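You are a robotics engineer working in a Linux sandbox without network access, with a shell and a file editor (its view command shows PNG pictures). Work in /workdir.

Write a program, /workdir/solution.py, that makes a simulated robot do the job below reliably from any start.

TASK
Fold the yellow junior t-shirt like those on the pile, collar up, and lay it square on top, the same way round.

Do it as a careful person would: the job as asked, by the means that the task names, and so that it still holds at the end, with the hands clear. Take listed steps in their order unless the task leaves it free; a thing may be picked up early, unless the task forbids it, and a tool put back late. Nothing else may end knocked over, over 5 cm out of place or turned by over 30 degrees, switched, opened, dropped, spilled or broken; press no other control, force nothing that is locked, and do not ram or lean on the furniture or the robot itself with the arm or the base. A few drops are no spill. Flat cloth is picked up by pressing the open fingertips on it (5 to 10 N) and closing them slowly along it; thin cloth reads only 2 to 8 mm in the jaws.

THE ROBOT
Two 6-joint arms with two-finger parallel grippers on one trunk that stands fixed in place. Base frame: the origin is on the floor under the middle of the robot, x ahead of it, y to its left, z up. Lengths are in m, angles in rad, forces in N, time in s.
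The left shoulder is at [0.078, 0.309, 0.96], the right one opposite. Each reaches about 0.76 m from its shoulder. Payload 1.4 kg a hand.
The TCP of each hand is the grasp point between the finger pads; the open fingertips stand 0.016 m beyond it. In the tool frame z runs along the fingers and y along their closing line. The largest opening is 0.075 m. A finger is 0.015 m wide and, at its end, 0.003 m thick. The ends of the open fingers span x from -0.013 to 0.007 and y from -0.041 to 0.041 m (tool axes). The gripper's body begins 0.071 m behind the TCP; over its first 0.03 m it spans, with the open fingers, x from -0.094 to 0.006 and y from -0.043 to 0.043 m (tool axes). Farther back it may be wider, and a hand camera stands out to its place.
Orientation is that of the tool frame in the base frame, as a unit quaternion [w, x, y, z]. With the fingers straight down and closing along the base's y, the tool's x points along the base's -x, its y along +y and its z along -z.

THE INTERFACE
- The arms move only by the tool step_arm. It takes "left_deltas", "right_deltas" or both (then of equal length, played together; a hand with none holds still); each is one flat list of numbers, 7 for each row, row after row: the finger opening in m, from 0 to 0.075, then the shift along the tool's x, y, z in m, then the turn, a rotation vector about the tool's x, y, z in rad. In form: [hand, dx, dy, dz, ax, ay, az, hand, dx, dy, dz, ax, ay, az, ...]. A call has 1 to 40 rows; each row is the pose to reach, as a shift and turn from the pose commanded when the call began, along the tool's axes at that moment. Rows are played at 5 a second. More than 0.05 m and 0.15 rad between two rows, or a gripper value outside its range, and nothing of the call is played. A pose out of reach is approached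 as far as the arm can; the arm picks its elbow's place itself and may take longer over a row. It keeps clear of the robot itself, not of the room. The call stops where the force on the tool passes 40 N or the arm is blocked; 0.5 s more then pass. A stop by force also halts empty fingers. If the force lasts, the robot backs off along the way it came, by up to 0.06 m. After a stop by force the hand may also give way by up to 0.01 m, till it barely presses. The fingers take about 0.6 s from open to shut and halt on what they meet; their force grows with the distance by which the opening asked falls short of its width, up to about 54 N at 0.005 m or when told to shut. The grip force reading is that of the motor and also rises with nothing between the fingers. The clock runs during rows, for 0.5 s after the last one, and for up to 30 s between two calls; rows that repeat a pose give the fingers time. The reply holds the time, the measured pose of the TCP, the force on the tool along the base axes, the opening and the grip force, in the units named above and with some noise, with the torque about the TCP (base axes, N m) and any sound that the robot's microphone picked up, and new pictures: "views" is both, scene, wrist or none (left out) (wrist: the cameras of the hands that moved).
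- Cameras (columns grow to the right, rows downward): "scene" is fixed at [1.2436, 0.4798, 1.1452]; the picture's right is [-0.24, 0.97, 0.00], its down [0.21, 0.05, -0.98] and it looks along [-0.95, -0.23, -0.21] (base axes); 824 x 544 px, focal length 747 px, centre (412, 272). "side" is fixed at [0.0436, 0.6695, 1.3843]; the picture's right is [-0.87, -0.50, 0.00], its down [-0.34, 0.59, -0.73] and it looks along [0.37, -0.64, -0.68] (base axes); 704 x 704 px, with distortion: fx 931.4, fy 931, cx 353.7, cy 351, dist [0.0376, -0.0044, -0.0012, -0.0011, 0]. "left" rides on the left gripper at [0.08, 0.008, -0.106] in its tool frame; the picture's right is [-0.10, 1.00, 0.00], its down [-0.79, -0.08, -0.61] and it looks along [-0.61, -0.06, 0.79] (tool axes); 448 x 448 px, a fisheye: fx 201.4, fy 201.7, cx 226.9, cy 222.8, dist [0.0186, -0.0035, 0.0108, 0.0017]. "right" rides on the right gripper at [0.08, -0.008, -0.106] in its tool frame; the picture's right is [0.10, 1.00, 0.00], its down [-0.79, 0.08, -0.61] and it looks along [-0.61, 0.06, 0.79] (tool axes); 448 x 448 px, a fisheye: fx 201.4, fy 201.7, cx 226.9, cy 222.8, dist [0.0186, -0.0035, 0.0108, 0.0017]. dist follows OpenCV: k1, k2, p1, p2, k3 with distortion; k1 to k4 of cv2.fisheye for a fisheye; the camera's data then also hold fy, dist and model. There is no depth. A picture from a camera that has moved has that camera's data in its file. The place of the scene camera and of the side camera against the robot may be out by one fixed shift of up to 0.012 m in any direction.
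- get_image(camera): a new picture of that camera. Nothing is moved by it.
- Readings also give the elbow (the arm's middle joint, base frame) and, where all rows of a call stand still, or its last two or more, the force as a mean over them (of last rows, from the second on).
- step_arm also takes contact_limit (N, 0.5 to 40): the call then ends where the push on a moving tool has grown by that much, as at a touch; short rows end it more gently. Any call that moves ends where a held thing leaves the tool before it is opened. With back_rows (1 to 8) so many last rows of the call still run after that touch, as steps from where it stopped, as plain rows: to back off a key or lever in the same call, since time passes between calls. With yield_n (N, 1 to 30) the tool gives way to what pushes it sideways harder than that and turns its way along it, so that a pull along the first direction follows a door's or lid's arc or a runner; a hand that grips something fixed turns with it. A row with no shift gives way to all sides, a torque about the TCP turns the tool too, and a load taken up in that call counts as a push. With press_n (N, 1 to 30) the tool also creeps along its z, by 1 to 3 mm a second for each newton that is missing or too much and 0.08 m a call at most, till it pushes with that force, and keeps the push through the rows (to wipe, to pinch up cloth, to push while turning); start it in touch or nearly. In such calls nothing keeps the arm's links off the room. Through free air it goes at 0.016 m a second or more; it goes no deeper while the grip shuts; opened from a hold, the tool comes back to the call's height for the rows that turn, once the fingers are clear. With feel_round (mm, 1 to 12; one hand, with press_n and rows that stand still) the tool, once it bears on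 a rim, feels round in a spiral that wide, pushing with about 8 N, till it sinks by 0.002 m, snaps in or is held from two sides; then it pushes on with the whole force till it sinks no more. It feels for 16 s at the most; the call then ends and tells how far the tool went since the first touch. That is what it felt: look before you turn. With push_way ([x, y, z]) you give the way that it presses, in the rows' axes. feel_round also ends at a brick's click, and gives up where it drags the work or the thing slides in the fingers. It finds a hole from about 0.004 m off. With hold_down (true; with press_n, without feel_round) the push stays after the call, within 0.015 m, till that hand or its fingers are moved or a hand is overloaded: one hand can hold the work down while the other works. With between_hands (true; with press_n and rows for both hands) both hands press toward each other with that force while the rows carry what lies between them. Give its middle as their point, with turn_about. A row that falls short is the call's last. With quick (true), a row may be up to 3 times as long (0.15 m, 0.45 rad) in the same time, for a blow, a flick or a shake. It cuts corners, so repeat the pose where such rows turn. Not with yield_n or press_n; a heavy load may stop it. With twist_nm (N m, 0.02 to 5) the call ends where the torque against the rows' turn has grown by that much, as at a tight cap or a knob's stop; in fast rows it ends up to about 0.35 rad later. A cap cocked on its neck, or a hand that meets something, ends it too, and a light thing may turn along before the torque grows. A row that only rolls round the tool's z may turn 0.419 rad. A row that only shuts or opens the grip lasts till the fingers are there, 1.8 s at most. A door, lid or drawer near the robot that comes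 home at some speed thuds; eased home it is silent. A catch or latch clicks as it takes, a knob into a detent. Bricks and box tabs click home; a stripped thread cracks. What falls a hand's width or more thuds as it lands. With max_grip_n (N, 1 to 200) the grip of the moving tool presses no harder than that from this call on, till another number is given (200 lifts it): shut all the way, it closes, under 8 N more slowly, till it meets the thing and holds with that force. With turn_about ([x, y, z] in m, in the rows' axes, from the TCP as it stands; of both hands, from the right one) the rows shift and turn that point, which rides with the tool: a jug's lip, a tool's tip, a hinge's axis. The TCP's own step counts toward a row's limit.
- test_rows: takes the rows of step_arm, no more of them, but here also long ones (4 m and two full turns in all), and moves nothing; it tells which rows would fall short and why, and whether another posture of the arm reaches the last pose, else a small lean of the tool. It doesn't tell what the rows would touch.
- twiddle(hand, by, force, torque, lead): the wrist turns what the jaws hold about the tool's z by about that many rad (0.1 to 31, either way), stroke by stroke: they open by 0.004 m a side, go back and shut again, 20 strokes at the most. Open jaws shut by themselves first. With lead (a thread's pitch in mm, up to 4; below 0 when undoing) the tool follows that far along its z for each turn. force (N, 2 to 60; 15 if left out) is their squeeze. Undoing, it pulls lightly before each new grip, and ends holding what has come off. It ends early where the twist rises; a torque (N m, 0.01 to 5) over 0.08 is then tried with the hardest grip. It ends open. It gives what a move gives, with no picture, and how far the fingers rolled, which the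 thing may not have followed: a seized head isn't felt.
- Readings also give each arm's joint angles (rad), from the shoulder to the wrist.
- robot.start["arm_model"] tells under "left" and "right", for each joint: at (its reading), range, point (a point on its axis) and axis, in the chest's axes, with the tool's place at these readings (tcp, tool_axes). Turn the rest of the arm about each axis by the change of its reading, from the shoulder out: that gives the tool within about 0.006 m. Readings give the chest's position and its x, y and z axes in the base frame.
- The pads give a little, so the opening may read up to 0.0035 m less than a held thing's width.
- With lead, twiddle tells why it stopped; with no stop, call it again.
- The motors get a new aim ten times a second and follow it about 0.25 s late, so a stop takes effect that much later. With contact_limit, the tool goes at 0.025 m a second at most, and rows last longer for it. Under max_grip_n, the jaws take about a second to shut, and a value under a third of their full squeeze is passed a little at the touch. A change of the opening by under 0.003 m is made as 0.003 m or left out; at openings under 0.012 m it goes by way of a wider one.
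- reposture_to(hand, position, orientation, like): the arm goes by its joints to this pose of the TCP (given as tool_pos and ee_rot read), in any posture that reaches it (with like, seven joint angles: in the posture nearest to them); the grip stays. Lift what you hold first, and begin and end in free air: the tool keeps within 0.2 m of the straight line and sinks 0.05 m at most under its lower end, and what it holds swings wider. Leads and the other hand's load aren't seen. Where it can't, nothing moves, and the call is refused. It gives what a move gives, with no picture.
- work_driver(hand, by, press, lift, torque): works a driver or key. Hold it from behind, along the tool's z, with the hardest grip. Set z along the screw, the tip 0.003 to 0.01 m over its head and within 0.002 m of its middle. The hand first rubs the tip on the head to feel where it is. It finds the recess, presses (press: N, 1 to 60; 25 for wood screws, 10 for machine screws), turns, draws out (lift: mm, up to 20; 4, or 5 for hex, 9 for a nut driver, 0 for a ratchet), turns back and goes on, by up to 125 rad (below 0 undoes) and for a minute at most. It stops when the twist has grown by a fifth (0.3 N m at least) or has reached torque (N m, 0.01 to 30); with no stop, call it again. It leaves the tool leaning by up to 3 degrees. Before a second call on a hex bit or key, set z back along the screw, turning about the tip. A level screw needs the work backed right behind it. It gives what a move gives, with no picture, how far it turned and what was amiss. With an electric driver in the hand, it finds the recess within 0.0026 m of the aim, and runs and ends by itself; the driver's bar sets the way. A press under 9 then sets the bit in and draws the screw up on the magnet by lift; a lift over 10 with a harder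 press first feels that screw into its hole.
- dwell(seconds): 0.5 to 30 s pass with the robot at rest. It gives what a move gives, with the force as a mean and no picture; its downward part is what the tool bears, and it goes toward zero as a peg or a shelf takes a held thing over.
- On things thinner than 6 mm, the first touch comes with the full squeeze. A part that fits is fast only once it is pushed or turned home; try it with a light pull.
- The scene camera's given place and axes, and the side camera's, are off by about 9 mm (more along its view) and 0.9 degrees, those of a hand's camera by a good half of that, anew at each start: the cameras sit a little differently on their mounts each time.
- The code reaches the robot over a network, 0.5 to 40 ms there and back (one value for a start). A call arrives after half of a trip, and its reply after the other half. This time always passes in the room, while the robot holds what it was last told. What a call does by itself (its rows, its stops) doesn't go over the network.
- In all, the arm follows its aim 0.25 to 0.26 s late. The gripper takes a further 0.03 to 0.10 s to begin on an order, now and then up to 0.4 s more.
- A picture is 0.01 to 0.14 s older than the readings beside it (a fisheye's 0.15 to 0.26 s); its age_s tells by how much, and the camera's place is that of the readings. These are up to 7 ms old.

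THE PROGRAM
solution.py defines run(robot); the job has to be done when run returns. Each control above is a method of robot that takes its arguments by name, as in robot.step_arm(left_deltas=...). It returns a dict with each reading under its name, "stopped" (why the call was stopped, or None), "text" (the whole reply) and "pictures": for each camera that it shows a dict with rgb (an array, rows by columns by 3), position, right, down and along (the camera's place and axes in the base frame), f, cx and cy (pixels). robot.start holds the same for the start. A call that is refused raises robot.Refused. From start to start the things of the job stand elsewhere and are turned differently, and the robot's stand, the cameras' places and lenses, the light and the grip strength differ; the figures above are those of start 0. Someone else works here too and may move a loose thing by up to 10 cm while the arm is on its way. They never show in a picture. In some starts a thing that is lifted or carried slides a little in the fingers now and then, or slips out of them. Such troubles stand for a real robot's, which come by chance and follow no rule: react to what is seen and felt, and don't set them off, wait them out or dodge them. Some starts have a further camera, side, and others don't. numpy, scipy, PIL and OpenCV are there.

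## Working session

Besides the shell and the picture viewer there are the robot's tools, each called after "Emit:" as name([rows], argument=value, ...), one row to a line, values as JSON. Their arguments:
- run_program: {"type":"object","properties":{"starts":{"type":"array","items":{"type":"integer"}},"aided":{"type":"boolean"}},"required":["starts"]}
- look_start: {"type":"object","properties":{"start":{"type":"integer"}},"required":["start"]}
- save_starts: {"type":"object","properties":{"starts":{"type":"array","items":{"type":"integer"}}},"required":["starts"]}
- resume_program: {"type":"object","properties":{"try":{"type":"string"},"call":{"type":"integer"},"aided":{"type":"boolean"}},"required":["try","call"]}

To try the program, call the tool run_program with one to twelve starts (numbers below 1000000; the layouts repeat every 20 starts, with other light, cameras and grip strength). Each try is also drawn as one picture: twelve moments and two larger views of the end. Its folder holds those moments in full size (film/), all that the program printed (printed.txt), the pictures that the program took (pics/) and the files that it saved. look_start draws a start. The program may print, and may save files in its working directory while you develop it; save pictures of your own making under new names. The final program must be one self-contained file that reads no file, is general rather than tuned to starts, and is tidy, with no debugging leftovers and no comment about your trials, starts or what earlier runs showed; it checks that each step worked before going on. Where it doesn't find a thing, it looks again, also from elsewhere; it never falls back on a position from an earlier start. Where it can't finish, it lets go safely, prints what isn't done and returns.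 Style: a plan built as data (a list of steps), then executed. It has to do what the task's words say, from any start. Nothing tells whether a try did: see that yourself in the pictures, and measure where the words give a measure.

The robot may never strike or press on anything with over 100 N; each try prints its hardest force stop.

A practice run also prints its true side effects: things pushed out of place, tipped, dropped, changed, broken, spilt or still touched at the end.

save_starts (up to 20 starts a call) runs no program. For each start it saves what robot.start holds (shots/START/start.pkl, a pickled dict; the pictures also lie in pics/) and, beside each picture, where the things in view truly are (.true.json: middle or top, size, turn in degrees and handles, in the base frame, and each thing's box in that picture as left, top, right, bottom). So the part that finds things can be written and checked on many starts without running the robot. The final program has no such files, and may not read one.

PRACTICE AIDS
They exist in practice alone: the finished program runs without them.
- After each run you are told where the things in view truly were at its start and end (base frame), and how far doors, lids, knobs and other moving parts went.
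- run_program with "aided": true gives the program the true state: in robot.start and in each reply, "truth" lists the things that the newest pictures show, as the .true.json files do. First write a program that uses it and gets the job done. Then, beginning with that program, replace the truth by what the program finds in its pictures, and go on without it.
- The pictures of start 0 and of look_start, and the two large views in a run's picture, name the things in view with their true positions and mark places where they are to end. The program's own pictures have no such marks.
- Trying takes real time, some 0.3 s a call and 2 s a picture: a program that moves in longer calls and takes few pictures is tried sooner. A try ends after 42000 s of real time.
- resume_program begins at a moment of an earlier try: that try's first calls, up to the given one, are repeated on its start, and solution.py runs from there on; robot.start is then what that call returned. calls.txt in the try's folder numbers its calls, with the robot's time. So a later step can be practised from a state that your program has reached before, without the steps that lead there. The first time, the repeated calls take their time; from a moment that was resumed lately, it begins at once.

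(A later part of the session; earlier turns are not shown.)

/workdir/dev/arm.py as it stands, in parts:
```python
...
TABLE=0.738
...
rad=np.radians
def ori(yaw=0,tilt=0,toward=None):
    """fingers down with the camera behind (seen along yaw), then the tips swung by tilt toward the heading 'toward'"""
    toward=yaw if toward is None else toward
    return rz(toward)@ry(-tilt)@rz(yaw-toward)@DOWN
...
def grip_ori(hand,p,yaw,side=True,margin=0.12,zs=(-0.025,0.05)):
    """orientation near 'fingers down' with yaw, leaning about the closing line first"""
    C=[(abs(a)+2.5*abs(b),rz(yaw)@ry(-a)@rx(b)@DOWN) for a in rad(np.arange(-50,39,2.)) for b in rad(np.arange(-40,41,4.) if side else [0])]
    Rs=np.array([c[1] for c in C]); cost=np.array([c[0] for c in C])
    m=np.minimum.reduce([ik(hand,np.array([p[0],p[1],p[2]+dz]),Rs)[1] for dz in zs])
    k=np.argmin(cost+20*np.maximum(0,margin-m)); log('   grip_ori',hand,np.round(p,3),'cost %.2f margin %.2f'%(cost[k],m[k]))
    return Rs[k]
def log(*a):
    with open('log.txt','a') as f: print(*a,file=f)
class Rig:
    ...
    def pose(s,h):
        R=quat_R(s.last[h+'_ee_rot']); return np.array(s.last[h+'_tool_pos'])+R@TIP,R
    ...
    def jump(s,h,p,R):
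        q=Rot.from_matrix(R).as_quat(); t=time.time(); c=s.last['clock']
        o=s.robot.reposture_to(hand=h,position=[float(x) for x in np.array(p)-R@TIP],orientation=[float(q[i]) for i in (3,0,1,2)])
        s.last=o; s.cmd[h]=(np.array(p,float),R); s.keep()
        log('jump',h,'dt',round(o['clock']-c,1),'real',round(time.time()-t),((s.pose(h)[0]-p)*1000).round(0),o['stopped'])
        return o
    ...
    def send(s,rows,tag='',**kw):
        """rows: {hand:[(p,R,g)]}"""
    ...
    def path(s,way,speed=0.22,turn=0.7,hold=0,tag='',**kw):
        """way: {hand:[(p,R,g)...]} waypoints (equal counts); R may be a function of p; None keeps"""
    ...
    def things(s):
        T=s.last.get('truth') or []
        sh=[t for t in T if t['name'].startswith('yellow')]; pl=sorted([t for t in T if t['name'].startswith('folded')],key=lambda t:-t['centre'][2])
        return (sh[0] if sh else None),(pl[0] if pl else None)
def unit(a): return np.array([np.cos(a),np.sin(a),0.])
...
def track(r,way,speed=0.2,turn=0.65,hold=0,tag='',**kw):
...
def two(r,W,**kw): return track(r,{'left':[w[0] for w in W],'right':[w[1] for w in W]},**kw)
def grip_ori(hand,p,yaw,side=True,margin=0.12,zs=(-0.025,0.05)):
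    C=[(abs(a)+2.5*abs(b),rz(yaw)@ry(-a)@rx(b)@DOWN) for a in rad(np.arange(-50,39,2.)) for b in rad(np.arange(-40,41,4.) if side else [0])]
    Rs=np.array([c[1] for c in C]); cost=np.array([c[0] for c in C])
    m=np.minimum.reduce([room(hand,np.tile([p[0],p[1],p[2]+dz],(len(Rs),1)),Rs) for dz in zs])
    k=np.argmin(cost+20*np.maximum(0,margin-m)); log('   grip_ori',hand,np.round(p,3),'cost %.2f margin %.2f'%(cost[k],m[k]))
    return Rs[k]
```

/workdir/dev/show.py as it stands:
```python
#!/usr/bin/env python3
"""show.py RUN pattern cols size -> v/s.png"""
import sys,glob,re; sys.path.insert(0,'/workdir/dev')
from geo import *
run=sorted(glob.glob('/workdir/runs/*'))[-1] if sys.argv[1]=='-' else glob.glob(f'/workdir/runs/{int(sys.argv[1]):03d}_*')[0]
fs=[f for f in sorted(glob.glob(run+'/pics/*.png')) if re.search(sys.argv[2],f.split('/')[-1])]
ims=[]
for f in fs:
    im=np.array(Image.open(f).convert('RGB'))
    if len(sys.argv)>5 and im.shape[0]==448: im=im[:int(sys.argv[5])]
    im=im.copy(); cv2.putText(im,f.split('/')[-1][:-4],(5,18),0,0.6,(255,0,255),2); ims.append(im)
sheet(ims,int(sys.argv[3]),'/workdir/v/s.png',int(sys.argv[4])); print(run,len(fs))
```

View /workdir/start0/pics/000_side.png

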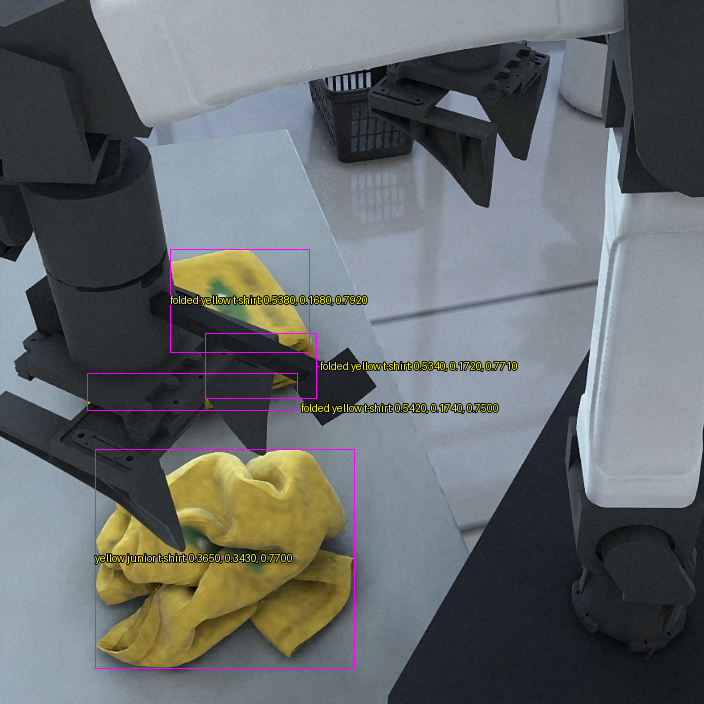

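View /workdir/v/s.png

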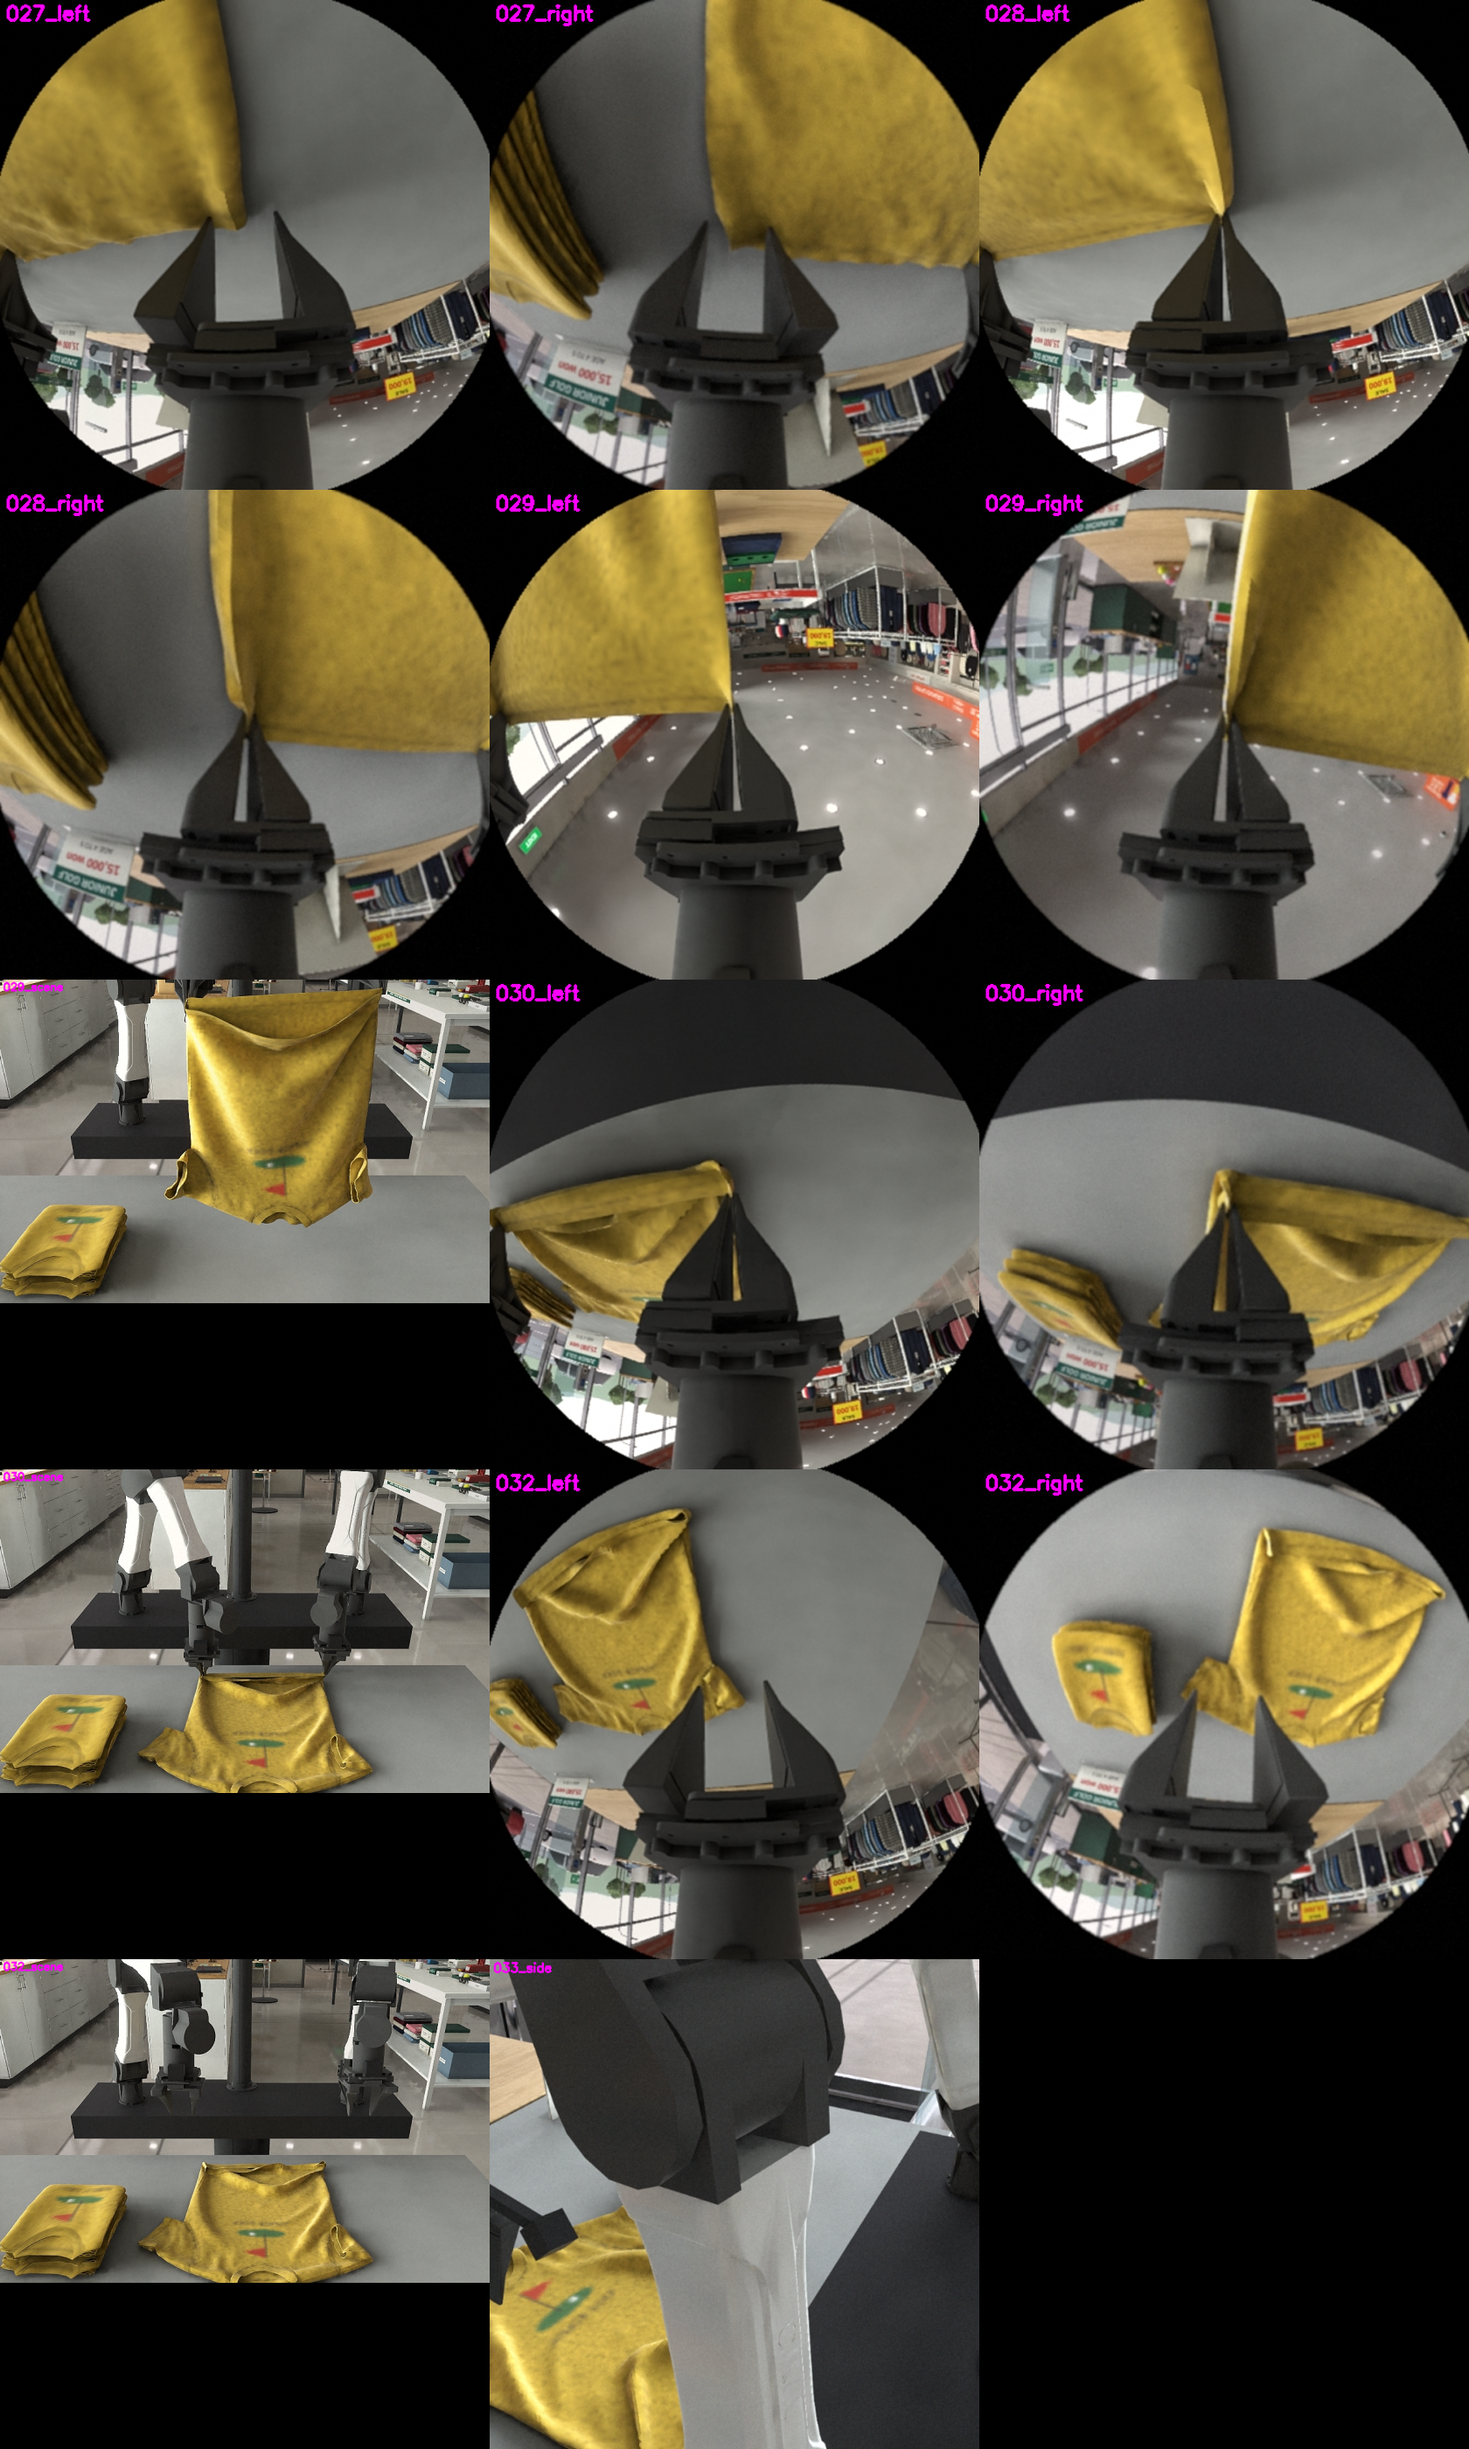

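```bash
cd /workdir; cat runs/010_start16/log.txt | cut -c1-220 | head -60; python dev/show.py 10 'right' 4 400 330; ls runs/010_start16/pics
```

```text
restored 0.0006339038182277472 /workdir/runs/006_start16/state.pkl
jump left dt 0.9 real 0 [1. 0. 4.] None
   grip_ori right [ 0.265 -0.11   0.738] cost 0.17 margin 0.15
jump right dt 1.0 real 1 [5. 0. 4.] None
[1] hover t=71.6 real=2 rows=3 stop=None
     right [ 0.27  -0.11   0.767] err [5. 1. 4.] rot 0.9 F [0.1, 0.1, 1.2] open 0.0452 0.0
      T own [[0.237, 0.204, 0.764], [0.262, -0.09, 0.758], [0.514, -0.19, 0.748], [0.558, 0.199, 0.763]] neck [0.614, 0.035, 0.742] open 0.87 top 0.77
[2] press t=72.8 real=5 rows=3 stop=None
     right [ 0.267 -0.11   0.741] err [ 7.  1. 23.] rot 0.9 F [1.1, -2.5, 14.9] open 0.0448 0.1
      T own [[0.237, 0.204, 0.764], [0.262, -0.089, 0.753], [0.513, -0.19, 0.748], [0.558, 0.199, 0.763]] neck [0.614, 0.035, 0.742] open 0.86 top 0.768
[3] close t=74.7 real=10 rows=7 stop=None
     right [ 0.263 -0.09   0.742] err [ 2. -1. 17.] rot 0.8 F [1.1, -3.7, 10.1] open 0.0 0.7
      T own [[0.237, 0.204, 0.763], [0.258, -0.092, 0.753], [0.51, -0.191, 0.748], [0.557, 0.197, 0.763]] neck [0.611, 0.032, 0.742] open 0.86 top 0.768
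[4]  t=76.1 real=7 rows=4 stop=None
     right [ 0.279 -0.2    0.778] err [-1.  0. -2.] rot 0.8 F [4.3, 2.2, -1.7] open 0.0 0.0
      T own [[0.237, 0.204, 0.763], [0.26, -0.092, 0.755], [0.51, -0.191, 0.748], [0.557, 0.197, 0.762]] neck [0.611, 0.032, 0.742] open 0.86 top 0.768
{'name': 'yellow junior t-shirt', 'centre': [0.422, 0.036, 0.745], 'corners': [[0.556, 0.236, 0.745], [0.224, 0.205, 0.757], [0.226, -0.103, 0.754], [0.514, -0.197, 0.752]], 'top_z': 0.768, 'own_corners': [[0.237, 0.204,
   grip_ori left [ 0.569 -0.113  0.738] cost 1.68 margin 0.14
jump left dt 1.4 real 1 [-3. -4. 10.] None
[5] hover t=78.6 real=1 rows=3 stop=None
     left [ 0.569 -0.117  0.773] err [ 0. -4. 10.] rot 0.9 F [1.9, -1.3, 1.3] open 0.0454 0.0
[6] press t=79.8 real=4 rows=3 stop=None
     left [ 0.578 -0.121  0.75 ] err [  9. -12.  32.] rot 3.5 F [-7.2, 3.7, 5.9] open 0.0452 0.0
      T own [[0.237, 0.204, 0.763], [0.262, -0.092, 0.755], [0.509, -0.196, 0.748], [0.557, 0.197, 0.762]] neck [0.612, 0.033, 0.742] open 0.87 top 0.768
[7] close t=81.7 real=13 rows=7 stop=None
     left [ 0.562 -0.111  0.742] err [ 14. -12.  17.] rot 4.4 F [7.8, -5.5, 0.6] open 0.0016 17.0
      T own [[0.236, 0.202, 0.764], [0.268, -0.093, 0.755], [0.517, -0.192, 0.749], [0.558, 0.197, 0.762]] neck [0.613, 0.035, 0.742] open 0.86 top 0.768
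[8]  t=86.9 real=31 rows=23 stop=None
     left [0.551 0.221 1.211] err [ 1. -4. -9.] rot 2.0 F [1.78, -0.78, 0.81] open 0.0016 17.1
     right [ 0.553 -0.102  1.216] err [ 3.  3. -4.] rot 1.2 F [3.73, 2.23, 3.79] open 0.0 0.1
      T own [[0.478, 0.197, 0.756], [0.609, 0.245, 0.84], [0.591, 0.217, 1.14], [0.577, 0.299, 0.826]] neck [0.588, 0.229, 1.071] open 0.11 top 1.219
[9]  t=91.5 real=34 rows=20 stop=None
     left [0.284 0.226 0.755] err [4. 1. 0.] rot 0.2 F [2.4, 0.0, -0.6] open 0.0016 17.4
     right [ 0.281 -0.106  0.752] err [ 1. -1. -3.] rot 0.6 F [3.0, 2.1, -0.1] open 0.0 0.0
      T own [[0.457, 0.19, 0.746], [0.623, 0.26, 0.759], [0.356, 0.196, 0.75], [0.608, 0.329, 0.745]] neck [0.415, 0.225, 0.765] open 0.31 top 0.794
[10]  t=92.6 real=9 rows=1 stop=None
     left [0.283 0.225 0.756] err [3. 0. 1.] rot 0.3 F [2.24, 0.18, -0.58] open 0.0396 0.1
     right [ 0.281 -0.106  0.752] err [ 1. -1. -3.] rot 0.7 F [2.71, 1.63, -1.23] open 0.04 0.0
      T own [[0.458, 0.19, 0.746], [0.624, 0.26, 0.759], [0.356, 0.196, 0.75], [0.608, 0.329, 0.744]] neck [0.416, 0.226, 0.763] open 0.31 top 0.794
[11]  t=95.2 real=18 rows=10 stop=None
     left [0.439 0.219 0.95 ] err [-1. -1.  0.] rot 0.9 F [-3.4, 1.4, -1.9] open 0.0016 50.2
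     right [ 0.439 -0.101  0.949] err [-1. -1. -1.] rot 0.8 F [-1.1, -0.4, 0.1] open 0.0 38.4
      T own [[0.459, 0.187, 0.75], [0.627, 0.26, 0.757], [0.475, 0.184, 0.896], [0.608, 0.329, 0.744]] neck [0.473, 0.233, 0.806] open 0.23 top 0.952
/workdir/runs/010_start16 6
037_side.json
037_side.png
041_right.json
041_right.png
042_right.json
042_right.png
044_right.json
044_right.png
044_scene.json
044_scene.png
047_left.json
047_left.png
048_left.json
048_left.png
050_left.json
050_left.png
050_right.json
050_right.png
050_scene.json
050_scene.png
051_left.json
051_left.png
051_right.json
051_right.png
051_scene.json
051_scene.png
053_left.json
053_left.png
053_right.json
053_right.png
053_scene.json
053_scene.png
```

View /workdir/v/s.png

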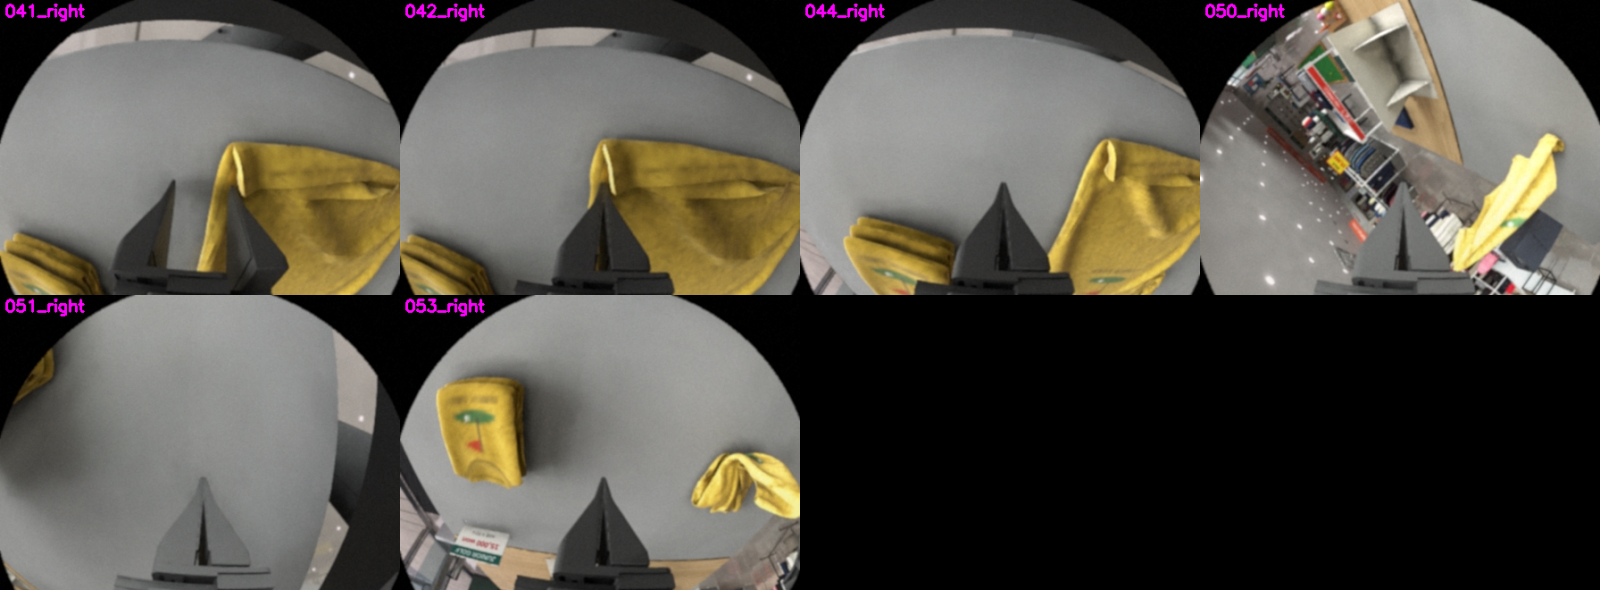

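```bash
cd /workdir; cat >> dev/arm.py <<'EOF'
def pinch2(r,spots,g=0.04,depth=0.018,z=TABLE,views='wrist',jump=True,n=4,above=0.07):
    """spots {hand:(centre, R)}; symmetric"""
    S={h:(np.array([p[0],p[1],z]),R) for h,(p,R) in spots.items()}
    for h,(c,R) in S.items():
        if jump: r.jump(h,c+[0,0,above],R)
    r.path({h:[(c+[0,0,0.025],R,g)] for h,(c,R) in S.items()},tag='hover',hold=1)
    off={h:(r.pose(h)[0]-r.cmd[h][0])*[1,1,1] for h in S}
    r.path({h:[(c-off[h]+[0,0,-depth],R,g)] for h,(c,R) in S.items()},speed=0.1,tag='press',views=views)
    r.send({h:[(c-off[h]+[0,0,-depth+0.001*k],R,max(0,g*(1-k/n))) for k in range(1,n+3)] for h,(c,R) in S.items()},'close',views=views)
    return {h:r.last[h+'_opening'] for h in S}
def release(r,hands,g=0.03,up=0.05,back=None):
    r.send({h:[(r.cmd[h][0]+[0,0,0.001*k],r.cmd[h][1],g) for k in range(1,4)] for h in hands},'open')
    track(r,{h:[(r.cmd[h][0]+[0,0,up]+(back[h] if back else 0),None,g)] for h in hands},tag='up')
EOF
cat > solution.py <<'EOF'
import sys; sys.path.insert(0,'/workdir/dev')
from arm import *
def run(robot):
    r=Rig(robot)
    r.jump('left',[.35,.3,.92],ori(0))
    p=(0.255,-0.092)
    o=pinch2(r,{'right':(p,grip_ori('right',p,0))})
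    if o['right']<0.001: return
    track(r,{'right':[([.275,-.12,.78],ori(0),0),([.28,-.2,.78],ori(0),0)]},views='wrist')
    sh,_=r.things(); log(sh)
    p=(0.562,-0.11)
    o=pinch2(r,{'left':(p,grip_ori('left',p,rad(-105)))})
    if o['left']<0.001: return
    def both(x,z,ang=90,y0=0.06,w=0.165,g=0):
        d=unit(rad(ang))*w; c=np.array([x,y0,z])
        return (c+d,ori(rad(ang-110)),g),(c-d,ori(rad(ang-20)),g)
    two(r,[both(.42,.82,ang=25,y0=-.12,w=.15),both(.45,.95,ang=70,y0=-.02),both(.47,1.05),both(.55,1.22)],views='both',hold=2)
EOF
```

```text
(no output)
```

Emit:
resume_program(try="006_start16", call=26, aided=true)

```text
start 16: the program crashed; ended at 69 s after 1 calls; force stops 0; side effects: none; picture: runs/011_start16/film.png
truly, at the start (base frame, m): yellow junior t-shirt middle [0.409, -0.032, 0.77], its own corners (two of the hem, then the upper outer ends) [[0.375, -0.045, 0.742], [0.421, -0.053, 0.742], [0.47, -0.1, 0.741], [0.378, 0.058, 0.741]], the middle of its top edge [0.466, 0.0, 0.741], 21% lying open; folded yellow t-shirt middle [0.485, -0.338, 0.792], turned -94.0 degrees; folded yellow t-shirt middle [0.484, -0.34, 0.771], turned -92.0 degrees; folded yellow t-shirt middle [0.49, -0.347, 0.75], turned -95.0 degrees
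truly, at the end (base frame, m): yellow junior t-shirt middle [0.424, 0.037, 0.745], its own corners (two of the hem, then the upper outer ends) [[0.237, 0.204, 0.764], [0.262, -0.09, 0.758], [0.514, -0.19, 0.748], [0.558, 0.199, 0.763]], the middle of its top edge [0.614, 0.035, 0.742], 87% lying open; folded yellow t-shirt middle [0.485, -0.338, 0.792], turned -94.0 degrees; folded yellow t-shirt middle [0.484, -0.34, 0.771], turned -92.0 degrees; folded yellow t-shirt middle [0.49, -0.347, 0.75], turned -95.0 degrees
Traceback (most recent call last):
  File "solution.py", line 7, in run
    o=pinch2(r,{'right':(p,grip_ori('right',p,0))})
                           ~~~~~~~~^^^^^^^^^^^^^
  File "/workdir/dev/arm.py", line 215, in grip_ori
    m=np.minimum.reduce([room(hand,np.tile([p[0],p[1],p[2]+dz],(len(Rs),1)),Rs) for dz in zs])
                                                      ~^^^
IndexError: tuple index out of range
```

```bash
cd /workdir; sed -i 's/p=(0.255,-0.092)/p=(0.255,-0.092,TABLE)/; s/p=(0.562,-0.11)/p=(0.562,-0.11,TABLE)/' solution.py
```

```text
(no output)
```

Emit:
resume_program(try="006_start16", call=26, aided=true)

```text
start 16: the program ran to its end; ended at 89 s after 11 calls; force stops 0; side effects: junior tee is still touched; picture: runs/012_start16/film.png
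truly, at the start (base frame, m): yellow junior t-shirt middle [0.409, -0.032, 0.77], its own corners (two of the hem, then the upper outer ends) [[0.375, -0.045, 0.742], [0.421, -0.053, 0.742], [0.47, -0.1, 0.741], [0.378, 0.058, 0.741]], the middle of its top edge [0.466, 0.0, 0.741], 21% lying open; folded yellow t-shirt middle [0.485, -0.338, 0.792], turned -94.0 degrees; folded yellow t-shirt middle [0.484, -0.34, 0.771], turned -92.0 degrees; folded yellow t-shirt middle [0.49, -0.347, 0.75], turned -95.0 degrees
truly, at the end (base frame, m): yellow junior t-shirt middle [0.404, -0.033, 0.769], its own corners (two of the hem, then the upper outer ends) [[0.184, -0.013, 0.764], [0.332, -0.185, 0.897], [0.535, -0.114, 0.748], [0.466, 0.144, 0.762]], the middle of its top edge [0.578, 0.01, 0.742], 60% lying open; folded yellow t-shirt middle [0.485, -0.338, 0.792], turned -94.0 degrees; folded yellow t-shirt middle [0.484, -0.34, 0.771], turned -92.0 degrees; folded yellow t-shirt middle [0.49, -0.347, 0.75], turned -95.0 degrees
```

```bash
cd /workdir; cat runs/012_start16/log.txt | cut -c1-220 | head -60; python dev/show.py 12 '.' 4 400 330
```

```text
restored 0.0006339038182277472 /workdir/runs/006_start16/state.pkl
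jump left dt 0.9 real 0 [1. 0. 4.] None
   grip_ori right [ 0.255 -0.092  0.738] cost 0.24 margin 0.15
jump right dt 1.0 real 1 [4. 0. 2.] None
[1] hover t=71.6 real=2 rows=3 stop=None
     right [ 0.259 -0.091  0.767] err [4. 1. 4.] rot 1.1 F [0.9, 0.3, 1.4] open 0.04 0.1
      T own [[0.237, 0.204, 0.764], [0.262, -0.09, 0.758], [0.514, -0.19, 0.748], [0.558, 0.199, 0.763]] neck [0.614, 0.035, 0.742] open 0.87 top 0.77
[2] press t=72.7 real=6 rows=3 stop=None
     right [ 0.256 -0.09   0.741] err [ 5.  2. 25.] rot 1.0 F [-1.2, -4.3, 15.3] open 0.0398 0.0
      T own [[0.237, 0.204, 0.764], [0.262, -0.095, 0.75], [0.514, -0.19, 0.748], [0.558, 0.199, 0.763]] neck [0.614, 0.035, 0.742] open 0.87 top 0.768
[3] close t=79.3 real=32 rows=6 stop=None
     right [ 0.254 -0.083  0.741] err [ 3. 10. 19.] rot 2.8 F [0.7, 0.1, 10.4] open 0.0044 14.3
      T own [[0.232, 0.199, 0.764], [0.255, -0.091, 0.756], [0.509, -0.191, 0.748], [0.555, 0.196, 0.762]] neck [0.611, 0.032, 0.742] open 0.85 top 0.768
[4]  t=80.6 real=9 rows=4 stop=None
     right [ 0.28  -0.197  0.777] err [-0.  3. -3.] rot 0.6 F [4.5, 2.8, -1.3] open 0.0042 13.3
      T own [[0.173, 0.061, 0.763], [0.275, -0.202, 0.789], [0.507, -0.213, 0.748], [0.48, 0.155, 0.762]] neck [0.579, 0.012, 0.742] open 0.8 top 0.792
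{'name': 'yellow junior t-shirt', 'centre': [0.395, -0.035, 0.749], 'corners': [[0.468, 0.192, 0.745], [0.161, 0.056, 0.756], [0.257, -0.215, 0.785], [0.574, -0.123, 0.742]], 'top_z': 0.792, 'own_corners': [[0.173, 0.061
   grip_ori left [ 0.562 -0.11   0.738] cost 1.61 margin 0.15
jump left dt 1.4 real 8 [-5. -1.  4.] None
[5] hover t=83.2 real=6 rows=3 stop=None
     left [ 0.563 -0.112  0.774] err [ 1. -2. 11.] rot 0.8 F [-0.2, -0.8, 1.5] open 0.0404 0.1
      T own [[0.173, 0.061, 0.763], [0.275, -0.202, 0.789], [0.507, -0.213, 0.748], [0.48, 0.154, 0.762]] neck [0.578, 0.012, 0.742] open 0.8 top 0.792
[6] press t=84.3 real=7 rows=3 stop=None
     left [ 0.575 -0.123  0.749] err [ 14. -15.  39.] rot 5.1 F [-5.6, 3.6, 5.8] open 0.0402 0.0
      T own [[0.173, 0.061, 0.763], [0.274, -0.202, 0.789], [0.528, -0.231, 0.748], [0.48, 0.154, 0.762]] neck [0.578, 0.012, 0.742] open 0.83 top 0.792
[7] close t=86.5 real=13 rows=6 stop=None
     left [ 0.573 -0.121  0.741] err [ 12. -13.  25.] rot 4.2 F [-0.9, -0.5, 2.1] open 0.0018 10.6
      T own [[0.173, 0.061, 0.763], [0.274, -0.202, 0.789], [0.529, -0.232, 0.748], [0.48, 0.154, 0.762]] neck [0.578, 0.01, 0.742] open 0.83 top 0.792
[8]  t=88.9 real=21 rows=22 stop=stopped in row 7 (left hand): the held thing left the tool; the commanded pose is now the measured one
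     left [0.53  0.037 0.872] err [ -20. -188. -348.] rot 58.5 F [0.1, -0.1, 0.0] open 0.0 0.1
     right [ 0.336 -0.177  0.884] err [-214.  -72. -336.] rot 74.0 F [0.1, 0.3, -0.6] open 0.0042 12.9
     ! stopped in row 7 (left hand): the held thing left the tool; the commanded pose is now the measured one
      T own [[0.184, -0.013, 0.764], [0.332, -0.185, 0.897], [0.535, -0.114, 0.748], [0.466, 0.144, 0.762]] neck [0.578, 0.01, 0.742] open 0.6 top 0.898
/workdir/runs/012_start16 9
```

View /workdir/v/s.png

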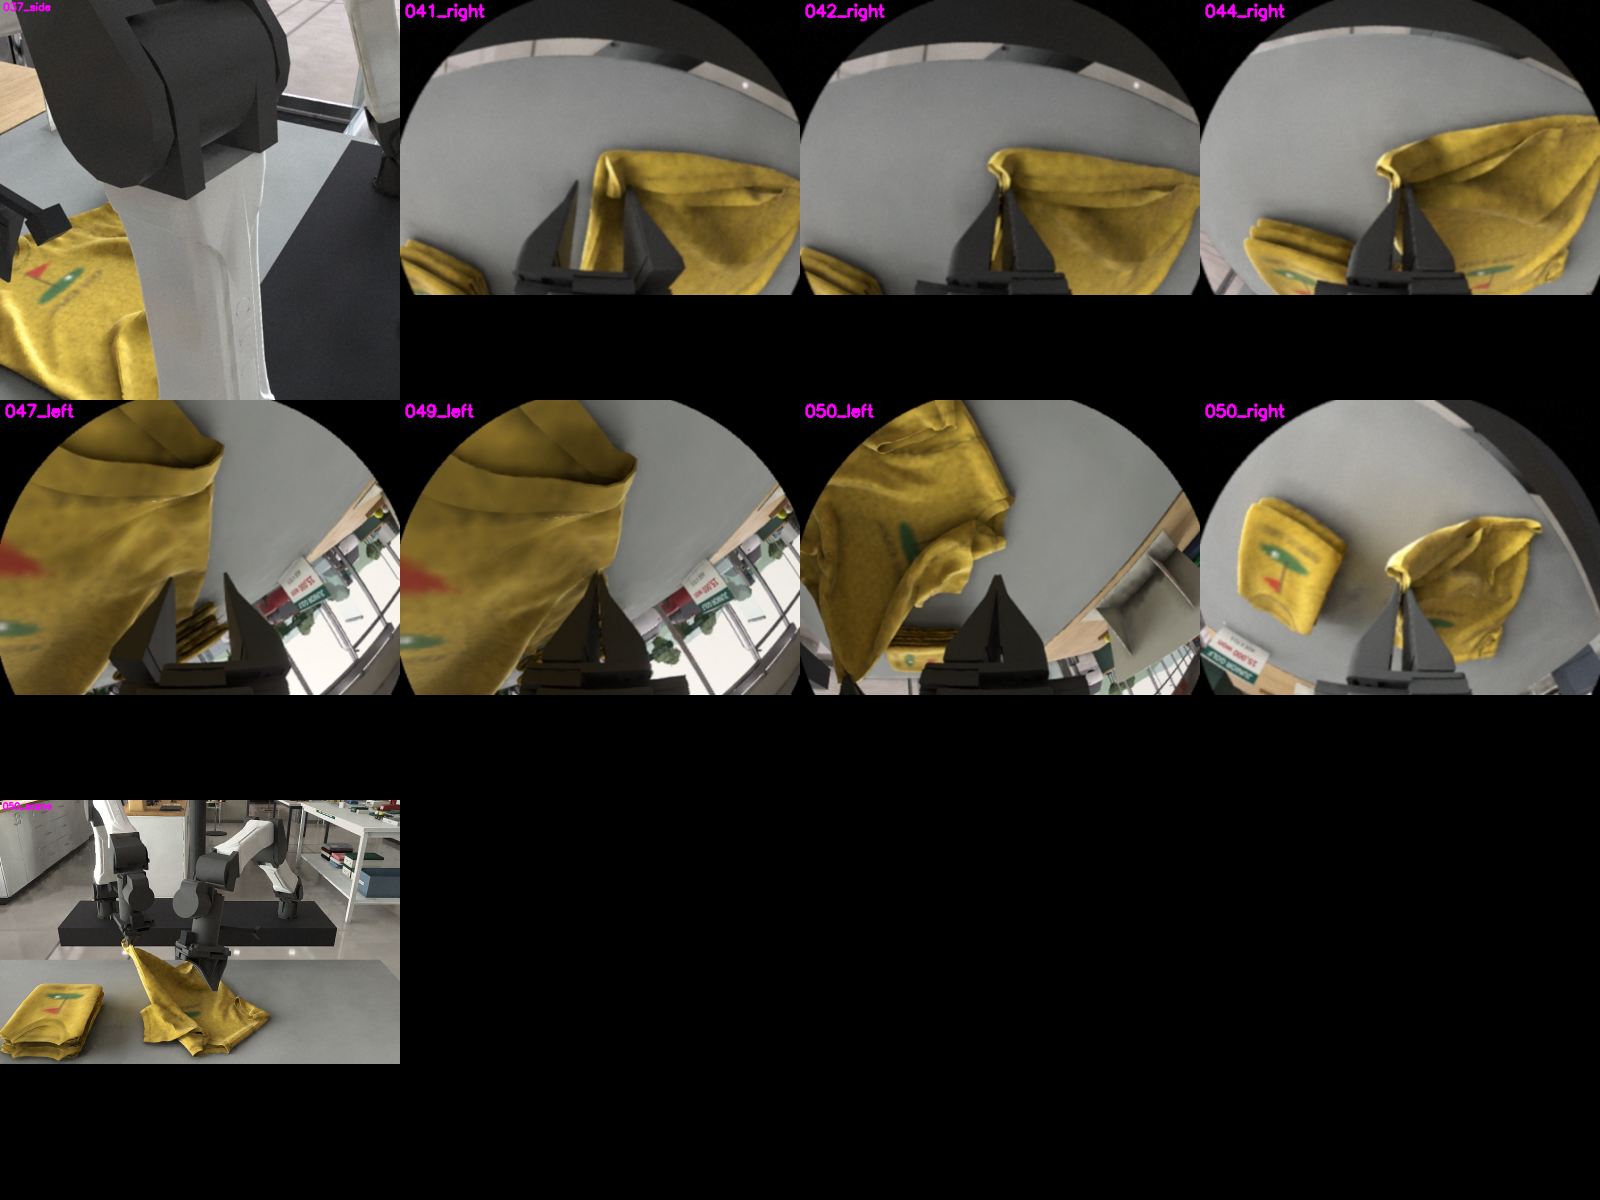

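```bash
cd /workdir; for r in 002 003 004 005 006 007; do echo == $r; cat runs/${r}_start16/log.txt runs/${r}_start16/printed.txt 2>/dev/null | grep -v ' T own' | cut -c1-170 | grep -A5 -i 'close' | head -24; done
```

```text
== 002
== 003
== 004
[4] close t=16.8 real=88 rows=6 stop=None
     left [0.36  0.066 0.758] err [-1. -1. -2.] rot 0.3 F [-1.07, 0.93, 8.23] open 0.004 16.5
[5]  t=17.9 real=9 rows=3 stop=None
     left [0.36  0.151 0.828] err [  2.   1. -22.] rot 0.5 F [3.2, -2.7, -1.3] open 0.004 15.9
[6]  t=19.4 real=10 rows=5 stop=None
     right [ 0.47  -0.095  0.869] err [ 0.  5. -1.] rot 0.5 F [-10.5, -5.1, -1.7] open 0.05 0.0
--
[9] close t=38.0 real=140 rows=6 stop=None
     right [ 0.471 -0.093  0.759] err [-2.  2. -2.] rot 0.7 F [-3.83, -1.1, 7.92] open 0.0086 8.8
[10]  t=40.0 real=22 rows=7 stop=None
     left [0.414 0.168 0.894] err [ -6.  -2. -26.] rot 2.4 F [0.5, -0.7, -0.9] open 0.004 16.0
     right [ 0.421 -0.167  0.894] err [  1.   3. -27.] rot 2.0 F [3.6, 1.8, -0.7] open 0.005 48.2
[11]  t=42.1 real=24 rows=8 stop=None
== 005
== 006
[3] close t=57.9 real=12 rows=6 stop=None
     left [0.586 0.152 0.741] err [11. -5. 17.] rot 2.6 F [3.7, -1.3, 4.2] open 0.0024 9.2
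     right [ 0.538 -0.124  0.745] err [ 7.  8. 21.] rot 2.2 F [-3.1, -0.3, 5.1] open 0.0032 11.4
[4]  t=61.7 real=20 rows=16 stop=None
     left [0.502 0.205 1.238] err [  2.  -5. -12.] rot 2.3 F [-1.07, 0.61, -3.51] open 0.0024 8.4
     right [ 0.506 -0.084  1.236] err [  6.   6. -14.] rot 2.1 F [-0.2, -0.31, -2.51] open 0.0032 11.2
== 007
[3] close t=75.7 real=9 rows=7 stop=None
     left [ 0.583 -0.115  0.748] err [ 30. -22.  23.] rot 4.7 F [2.6, -2.0, 3.2] open 0.0362 0.0
     right [ 0.267 -0.107  0.742] err [  4. -18.  17.] rot 1.1 F [0.6, -1.8, 11.5] open 0.0356 0.0
     ! right hand out of reach, approached as far as the arm can: row 1 (row 1: the arm would meet the robot's body; short by 0.024 m and 0.0 rad)
[4]  t=77.2 real=11 rows=22 stop=None
     left [ 0.567 -0.03   0.776] err [  67. -262. -444.] rot 85.9 F [0.9, -1.8, -1.9] open 0.0016 49.9
```

```bash
cd /workdir; cat > solution.py <<'EOF'
import sys; sys.path.insert(0,'/workdir/dev')
from arm import *
def run(robot):
    r=Rig(robot)
    def test(spots,mode,g=0.04,depth=0.018):
        log('=== TEST',mode,g,depth)
        S={h:(np.array([p[0],p[1],TABLE]),ori(rad(y))) for h,(p,y) in spots.items()}
        track(r,{h:[(c+[0,0,0.05],R,g),(c+[0,0,0.02],R,g),(c+[0,0,-depth],R,g)] for h,(c,R) in S.items()},tag='press',hold=1)
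        P={h:r.cmd[h] for h in S}
        if mode=='direct':
            r.send({h:[(p+[0,0,0.001*k],R,0) for k in range(1,6)] for h,(p,R) in P.items()},'close')
        elif mode=='max':
            r.send({h:[(p+[0,0,0.001*k],R,0) for k in range(1,8)] for h,(p,R) in P.items()},'close',max_grip_n=40)
        elif mode=='ramp':
            r.send({h:[(p+[0,0,0.0015*k],R,x) for k,x in enumerate([g*.8,g*.6,g*.45,0.013,0,0,0],1)] for h,(p,R) in P.items()},'close',max_grip_n=200)
        track(r,{h:[(c+[0,0,0.05],R,0)] for h,(c,R) in S.items()},tag='lift',hold=1,views='both')
        track(r,{h:[(c+[0,0,0.01],R,0)] for h,(c,R) in S.items()},tag='down')
        release(r,list(S),up=0.04)
    test({'left':((0.42,0.16),0),'right':((0.42,-0.07),0)},'direct')
    test({'left':((0.46,0.16),0),'right':((0.46,-0.07),0)},'ramp')
    test({'left':((0.38,0.16),0),'right':((0.38,-0.07),0)},'max')
EOF
```

```text
(no output)
```

Emit:
resume_program(try="006_start16", call=26, aided=true)

```text
start 16: the program ran to its end; ended at 91 s after 18 calls; force stops 2, the hardest at 60 N; side effects: none; picture: runs/013_start16/film.png
truly, at the start (base frame, m): yellow junior t-shirt middle [0.409, -0.032, 0.77], its own corners (two of the hem, then the upper outer ends) [[0.375, -0.045, 0.742], [0.421, -0.053, 0.742], [0.47, -0.1, 0.741], [0.378, 0.058, 0.741]], the middle of its top edge [0.466, 0.0, 0.741], 21% lying open; folded yellow t-shirt middle [0.485, -0.338, 0.792], turned -94.0 degrees; folded yellow t-shirt middle [0.484, -0.34, 0.771], turned -92.0 degrees; folded yellow t-shirt middle [0.49, -0.347, 0.75], turned -95.0 degrees
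truly, at the end (base frame, m): yellow junior t-shirt middle [0.42, 0.041, 0.747], its own corners (two of the hem, then the upper outer ends) [[0.253, 0.205, 0.764], [0.283, -0.087, 0.755], [0.475, -0.174, 0.748], [0.53, 0.192, 0.759]], the middle of its top edge [0.605, 0.039, 0.742], 78% lying open; folded yellow t-shirt middle [0.484, -0.34, 0.771], turned -92.0 degrees; folded yellow t-shirt middle [0.485, -0.338, 0.792], turned -94.0 degrees; folded yellow t-shirt middle [0.49, -0.347, 0.75], turned -95.0 degrees
```

```bash
cd /workdir; cat runs/013_start16/log.txt | grep -v ' T own'| cut -c1-220 | head -70; python dev/show.py 13 'left|right|scene' 3 500 330
```

```text
restored 0.0006339038182277472 /workdir/runs/006_start16/state.pkl
=== TEST direct 0.04 0.018
[1] press t=70.8 real=5 rows=8 stop=stopped in row 8 (right hand): the force on the tool passed its limit at 60 N (the readings are from after the stop); the commanded pose is now the measured one
     left [0.429 0.163 0.744] err [ 9.  3. 24.] rot 1.3 F [0.7, -0.2, 0.9] open 0.0404 0.1
     right [ 0.427 -0.071  0.745] err [ 7. -1. 25.] rot 1.2 F [1.3, 0.4, 0.4] open 0.04 0.1
     ! stops so far: 1, the hardest at 60 N
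     ! stopped in row 8 (right hand): the force on the tool passed its limit at 60 N (the readings are from after the stop); the commanded pose is now the measured one
[2] close t=72.3 real=12 rows=5 stop=None
     left [0.428 0.161 0.744] err [-1. -2. -6.] rot 0.4 F [-0.4, -0.5, -0.1] open 0.0038 10.9
     right [ 0.425 -0.068  0.746] err [-2.  3. -5.] rot 0.7 F [1.8, 0.7, -0.5] open 0.0022 10.0
     ! stops so far: 1, the hardest at 60 N
[3] lift t=73.5 real=10 rows=3 stop=None
     left [0.416 0.16  0.778] err [ -4.   0. -10.] rot 0.5 F [0.3, -1.2, -2.2] open 0.0038 11.2
     right [ 0.416 -0.068  0.776] err [ -4.   2. -12.] rot 0.8 F [2.3, 0.7, -3.4] open 0.0022 10.0
     ! stops so far: 1, the hardest at 60 N
[4] down t=74.4 real=6 rows=2 stop=None
     left [0.421 0.159 0.752] err [ 1. -1.  4.] rot 1.2 F [-1.0, -0.7, 1.3] open 0.0038 11.7
     right [ 0.42  -0.065  0.753] err [0. 5. 5.] rot 1.2 F [0.6, 0.5, 0.8] open 0.0022 10.2
     ! stops so far: 1, the hardest at 60 N
[5] open t=75.6 real=7 rows=3 stop=None
     left [0.419 0.16  0.751] err [-1. -0. -0.] rot 0.7 F [-1.3, 1.3, 0.6] open 0.0298 0.1
     right [ 0.419 -0.067  0.753] err [-1.  3.  2.] rot 0.9 F [-1.8, -0.4, 0.2] open 0.0304 0.0
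     ! stops so far: 1, the hardest at 60 N
[6] up t=76.5 real=5 rows=2 stop=None
     left [0.415 0.16  0.782] err [-5. -0. -9.] rot 1.2 F [-0.5, -0.1, -1.8] open 0.0298 0.1
     right [ 0.411 -0.072  0.78 ] err [ -9.  -2. -11.] rot 1.8 F [-0.8, 0.1, -2.4] open 0.0304 0.0
     ! stops so far: 1, the hardest at 60 N
=== TEST ramp 0.04 0.018
[7] press t=77.9 real=7 rows=4 stop=stopped in row 4 (right hand): the force on the tool passed its limit at 52 N (the readings are from after the stop); the commanded pose is now the measured one
     left [0.46  0.157 0.746] err [ 0. -3. 26.] rot 0.7 F [1.0, 0.1, 1.1] open 0.0396 0.0
     right [ 0.46  -0.063  0.745] err [ 0.  7. 25.] rot 1.0 F [0.1, -0.1, 0.5] open 0.0402 0.2
     ! stops so far: 2, the hardest at 60 N
     ! stopped in row 4 (right hand): the force on the tool passed its limit at 52 N (the readings are from after the stop); the commanded pose is now the measured one
[8] close t=79.8 real=34 rows=7 stop=None
     left [0.459 0.153 0.747] err [-1. -3. -9.] rot 1.1 F [0.6, -0.7, -0.2] open 0.005 8.9
     right [ 0.459 -0.061  0.748] err [-1.  2. -8.] rot 0.5 F [2.0, 1.8, -0.8] open 0.0036 15.7
     ! stops so far: 2, the hardest at 60 N
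[9] lift t=80.7 real=12 rows=2 stop=None
     left [0.457 0.154 0.774] err [ -3.  -6. -14.] rot 1.7 F [0.5, -1.1, -1.3] open 0.005 9.4
     right [ 0.457 -0.064  0.777] err [ -3.   6. -11.] rot 1.3 F [0.9, 1.8, -1.5] open 0.0036 15.3
     ! stops so far: 2, the hardest at 60 N
[10] down t=81.7 real=8 rows=2 stop=None
     left [0.465 0.152 0.752] err [ 5. -8.  4.] rot 1.9 F [1.0, -2.1, 1.2] open 0.0048 8.5
     right [ 0.462 -0.062  0.757] err [2. 8. 9.] rot 1.9 F [-4.5, -0.2, 2.1] open 0.0036 15.9
     ! stops so far: 2, the hardest at 60 N
[11] open t=82.8 real=7 rows=3 stop=None
     left [0.462 0.156 0.749] err [ 2. -4. -2.] rot 0.7 F [1.2, -0.5, 0.3] open 0.0298 0.0
     right [ 0.461 -0.065  0.756] err [1. 5. 5.] rot 1.2 F [-2.3, -0.6, 0.5] open 0.0296 0.0
     ! stops so far: 2, the hardest at 60 N
[12] up t=83.8 real=5 rows=2 stop=None
     left [0.454 0.159 0.778] err [ -6.  -1. -13.] rot 1.5 F [-0.7, 0.5, -2.1] open 0.0298 0.0
     right [ 0.451 -0.071  0.778] err [ -9.  -1. -13.] rot 1.9 F [-0.3, -0.2, -1.8] open 0.0296 0.0
     ! stops so far: 2, the hardest at 60 N
=== TEST max 0.04 0.018
[13] press t=85.3 real=6 rows=5 stop=None
     left [0.39  0.154 0.742] err [10. -6. 22.] rot 1.8 F [-1.2, 1.7, 14.0] open 0.0398 0.5
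     right [ 0.384 -0.065  0.742] err [ 4.  5. 22.] rot 1.3 F [0.2, 0.5, 8.4] open 0.0396 0.1
     ! stops so far: 2, the hardest at 60 N
[14] close t=87.2 real=15 rows=7 stop=None
     left [0.39  0.154 0.742] err [10. -6. 15.] rot 2.1 F [0.6, -1.0, 9.7] open 0.0034 49.3
     right [ 0.384 -0.062  0.742] err [ 4.  8. 15.] rot 1.9 F [1.6, 0.8, 7.7] open 0.0032 50.0
     ! stops so far: 2, the hardest at 60 N
[15] lift t=88.3 real=11 rows=3 stop=None
     left [0.379 0.156 0.776] err [ -1.  -4. -12.] rot 1.8 F [0.1, -1.5, -1.5] open 0.0034 49.1
     right [ 0.379 -0.063  0.777] err [ -1.   7. -11.] rot 1.3 F [0.5, 1.7, -2.1] open 0.0032 50.3
     ! stops so far: 2, the hardest at 60 N
[16] down t=89.3 real=7 rows=2 stop=None
     left [0.382 0.154 0.75 ] err [ 2. -6.  2.] rot 2.0 F [-0.3, -1.0, 1.4] open 0.0034 48.7
     right [ 0.382 -0.061  0.753] err [2. 9. 5.] rot 1.9 F [-1.8, 0.4, 1.6] open 0.0032 50.5
     ! stops so far: 2, the hardest at 60 N
/workdir/runs/013_start16 9
```

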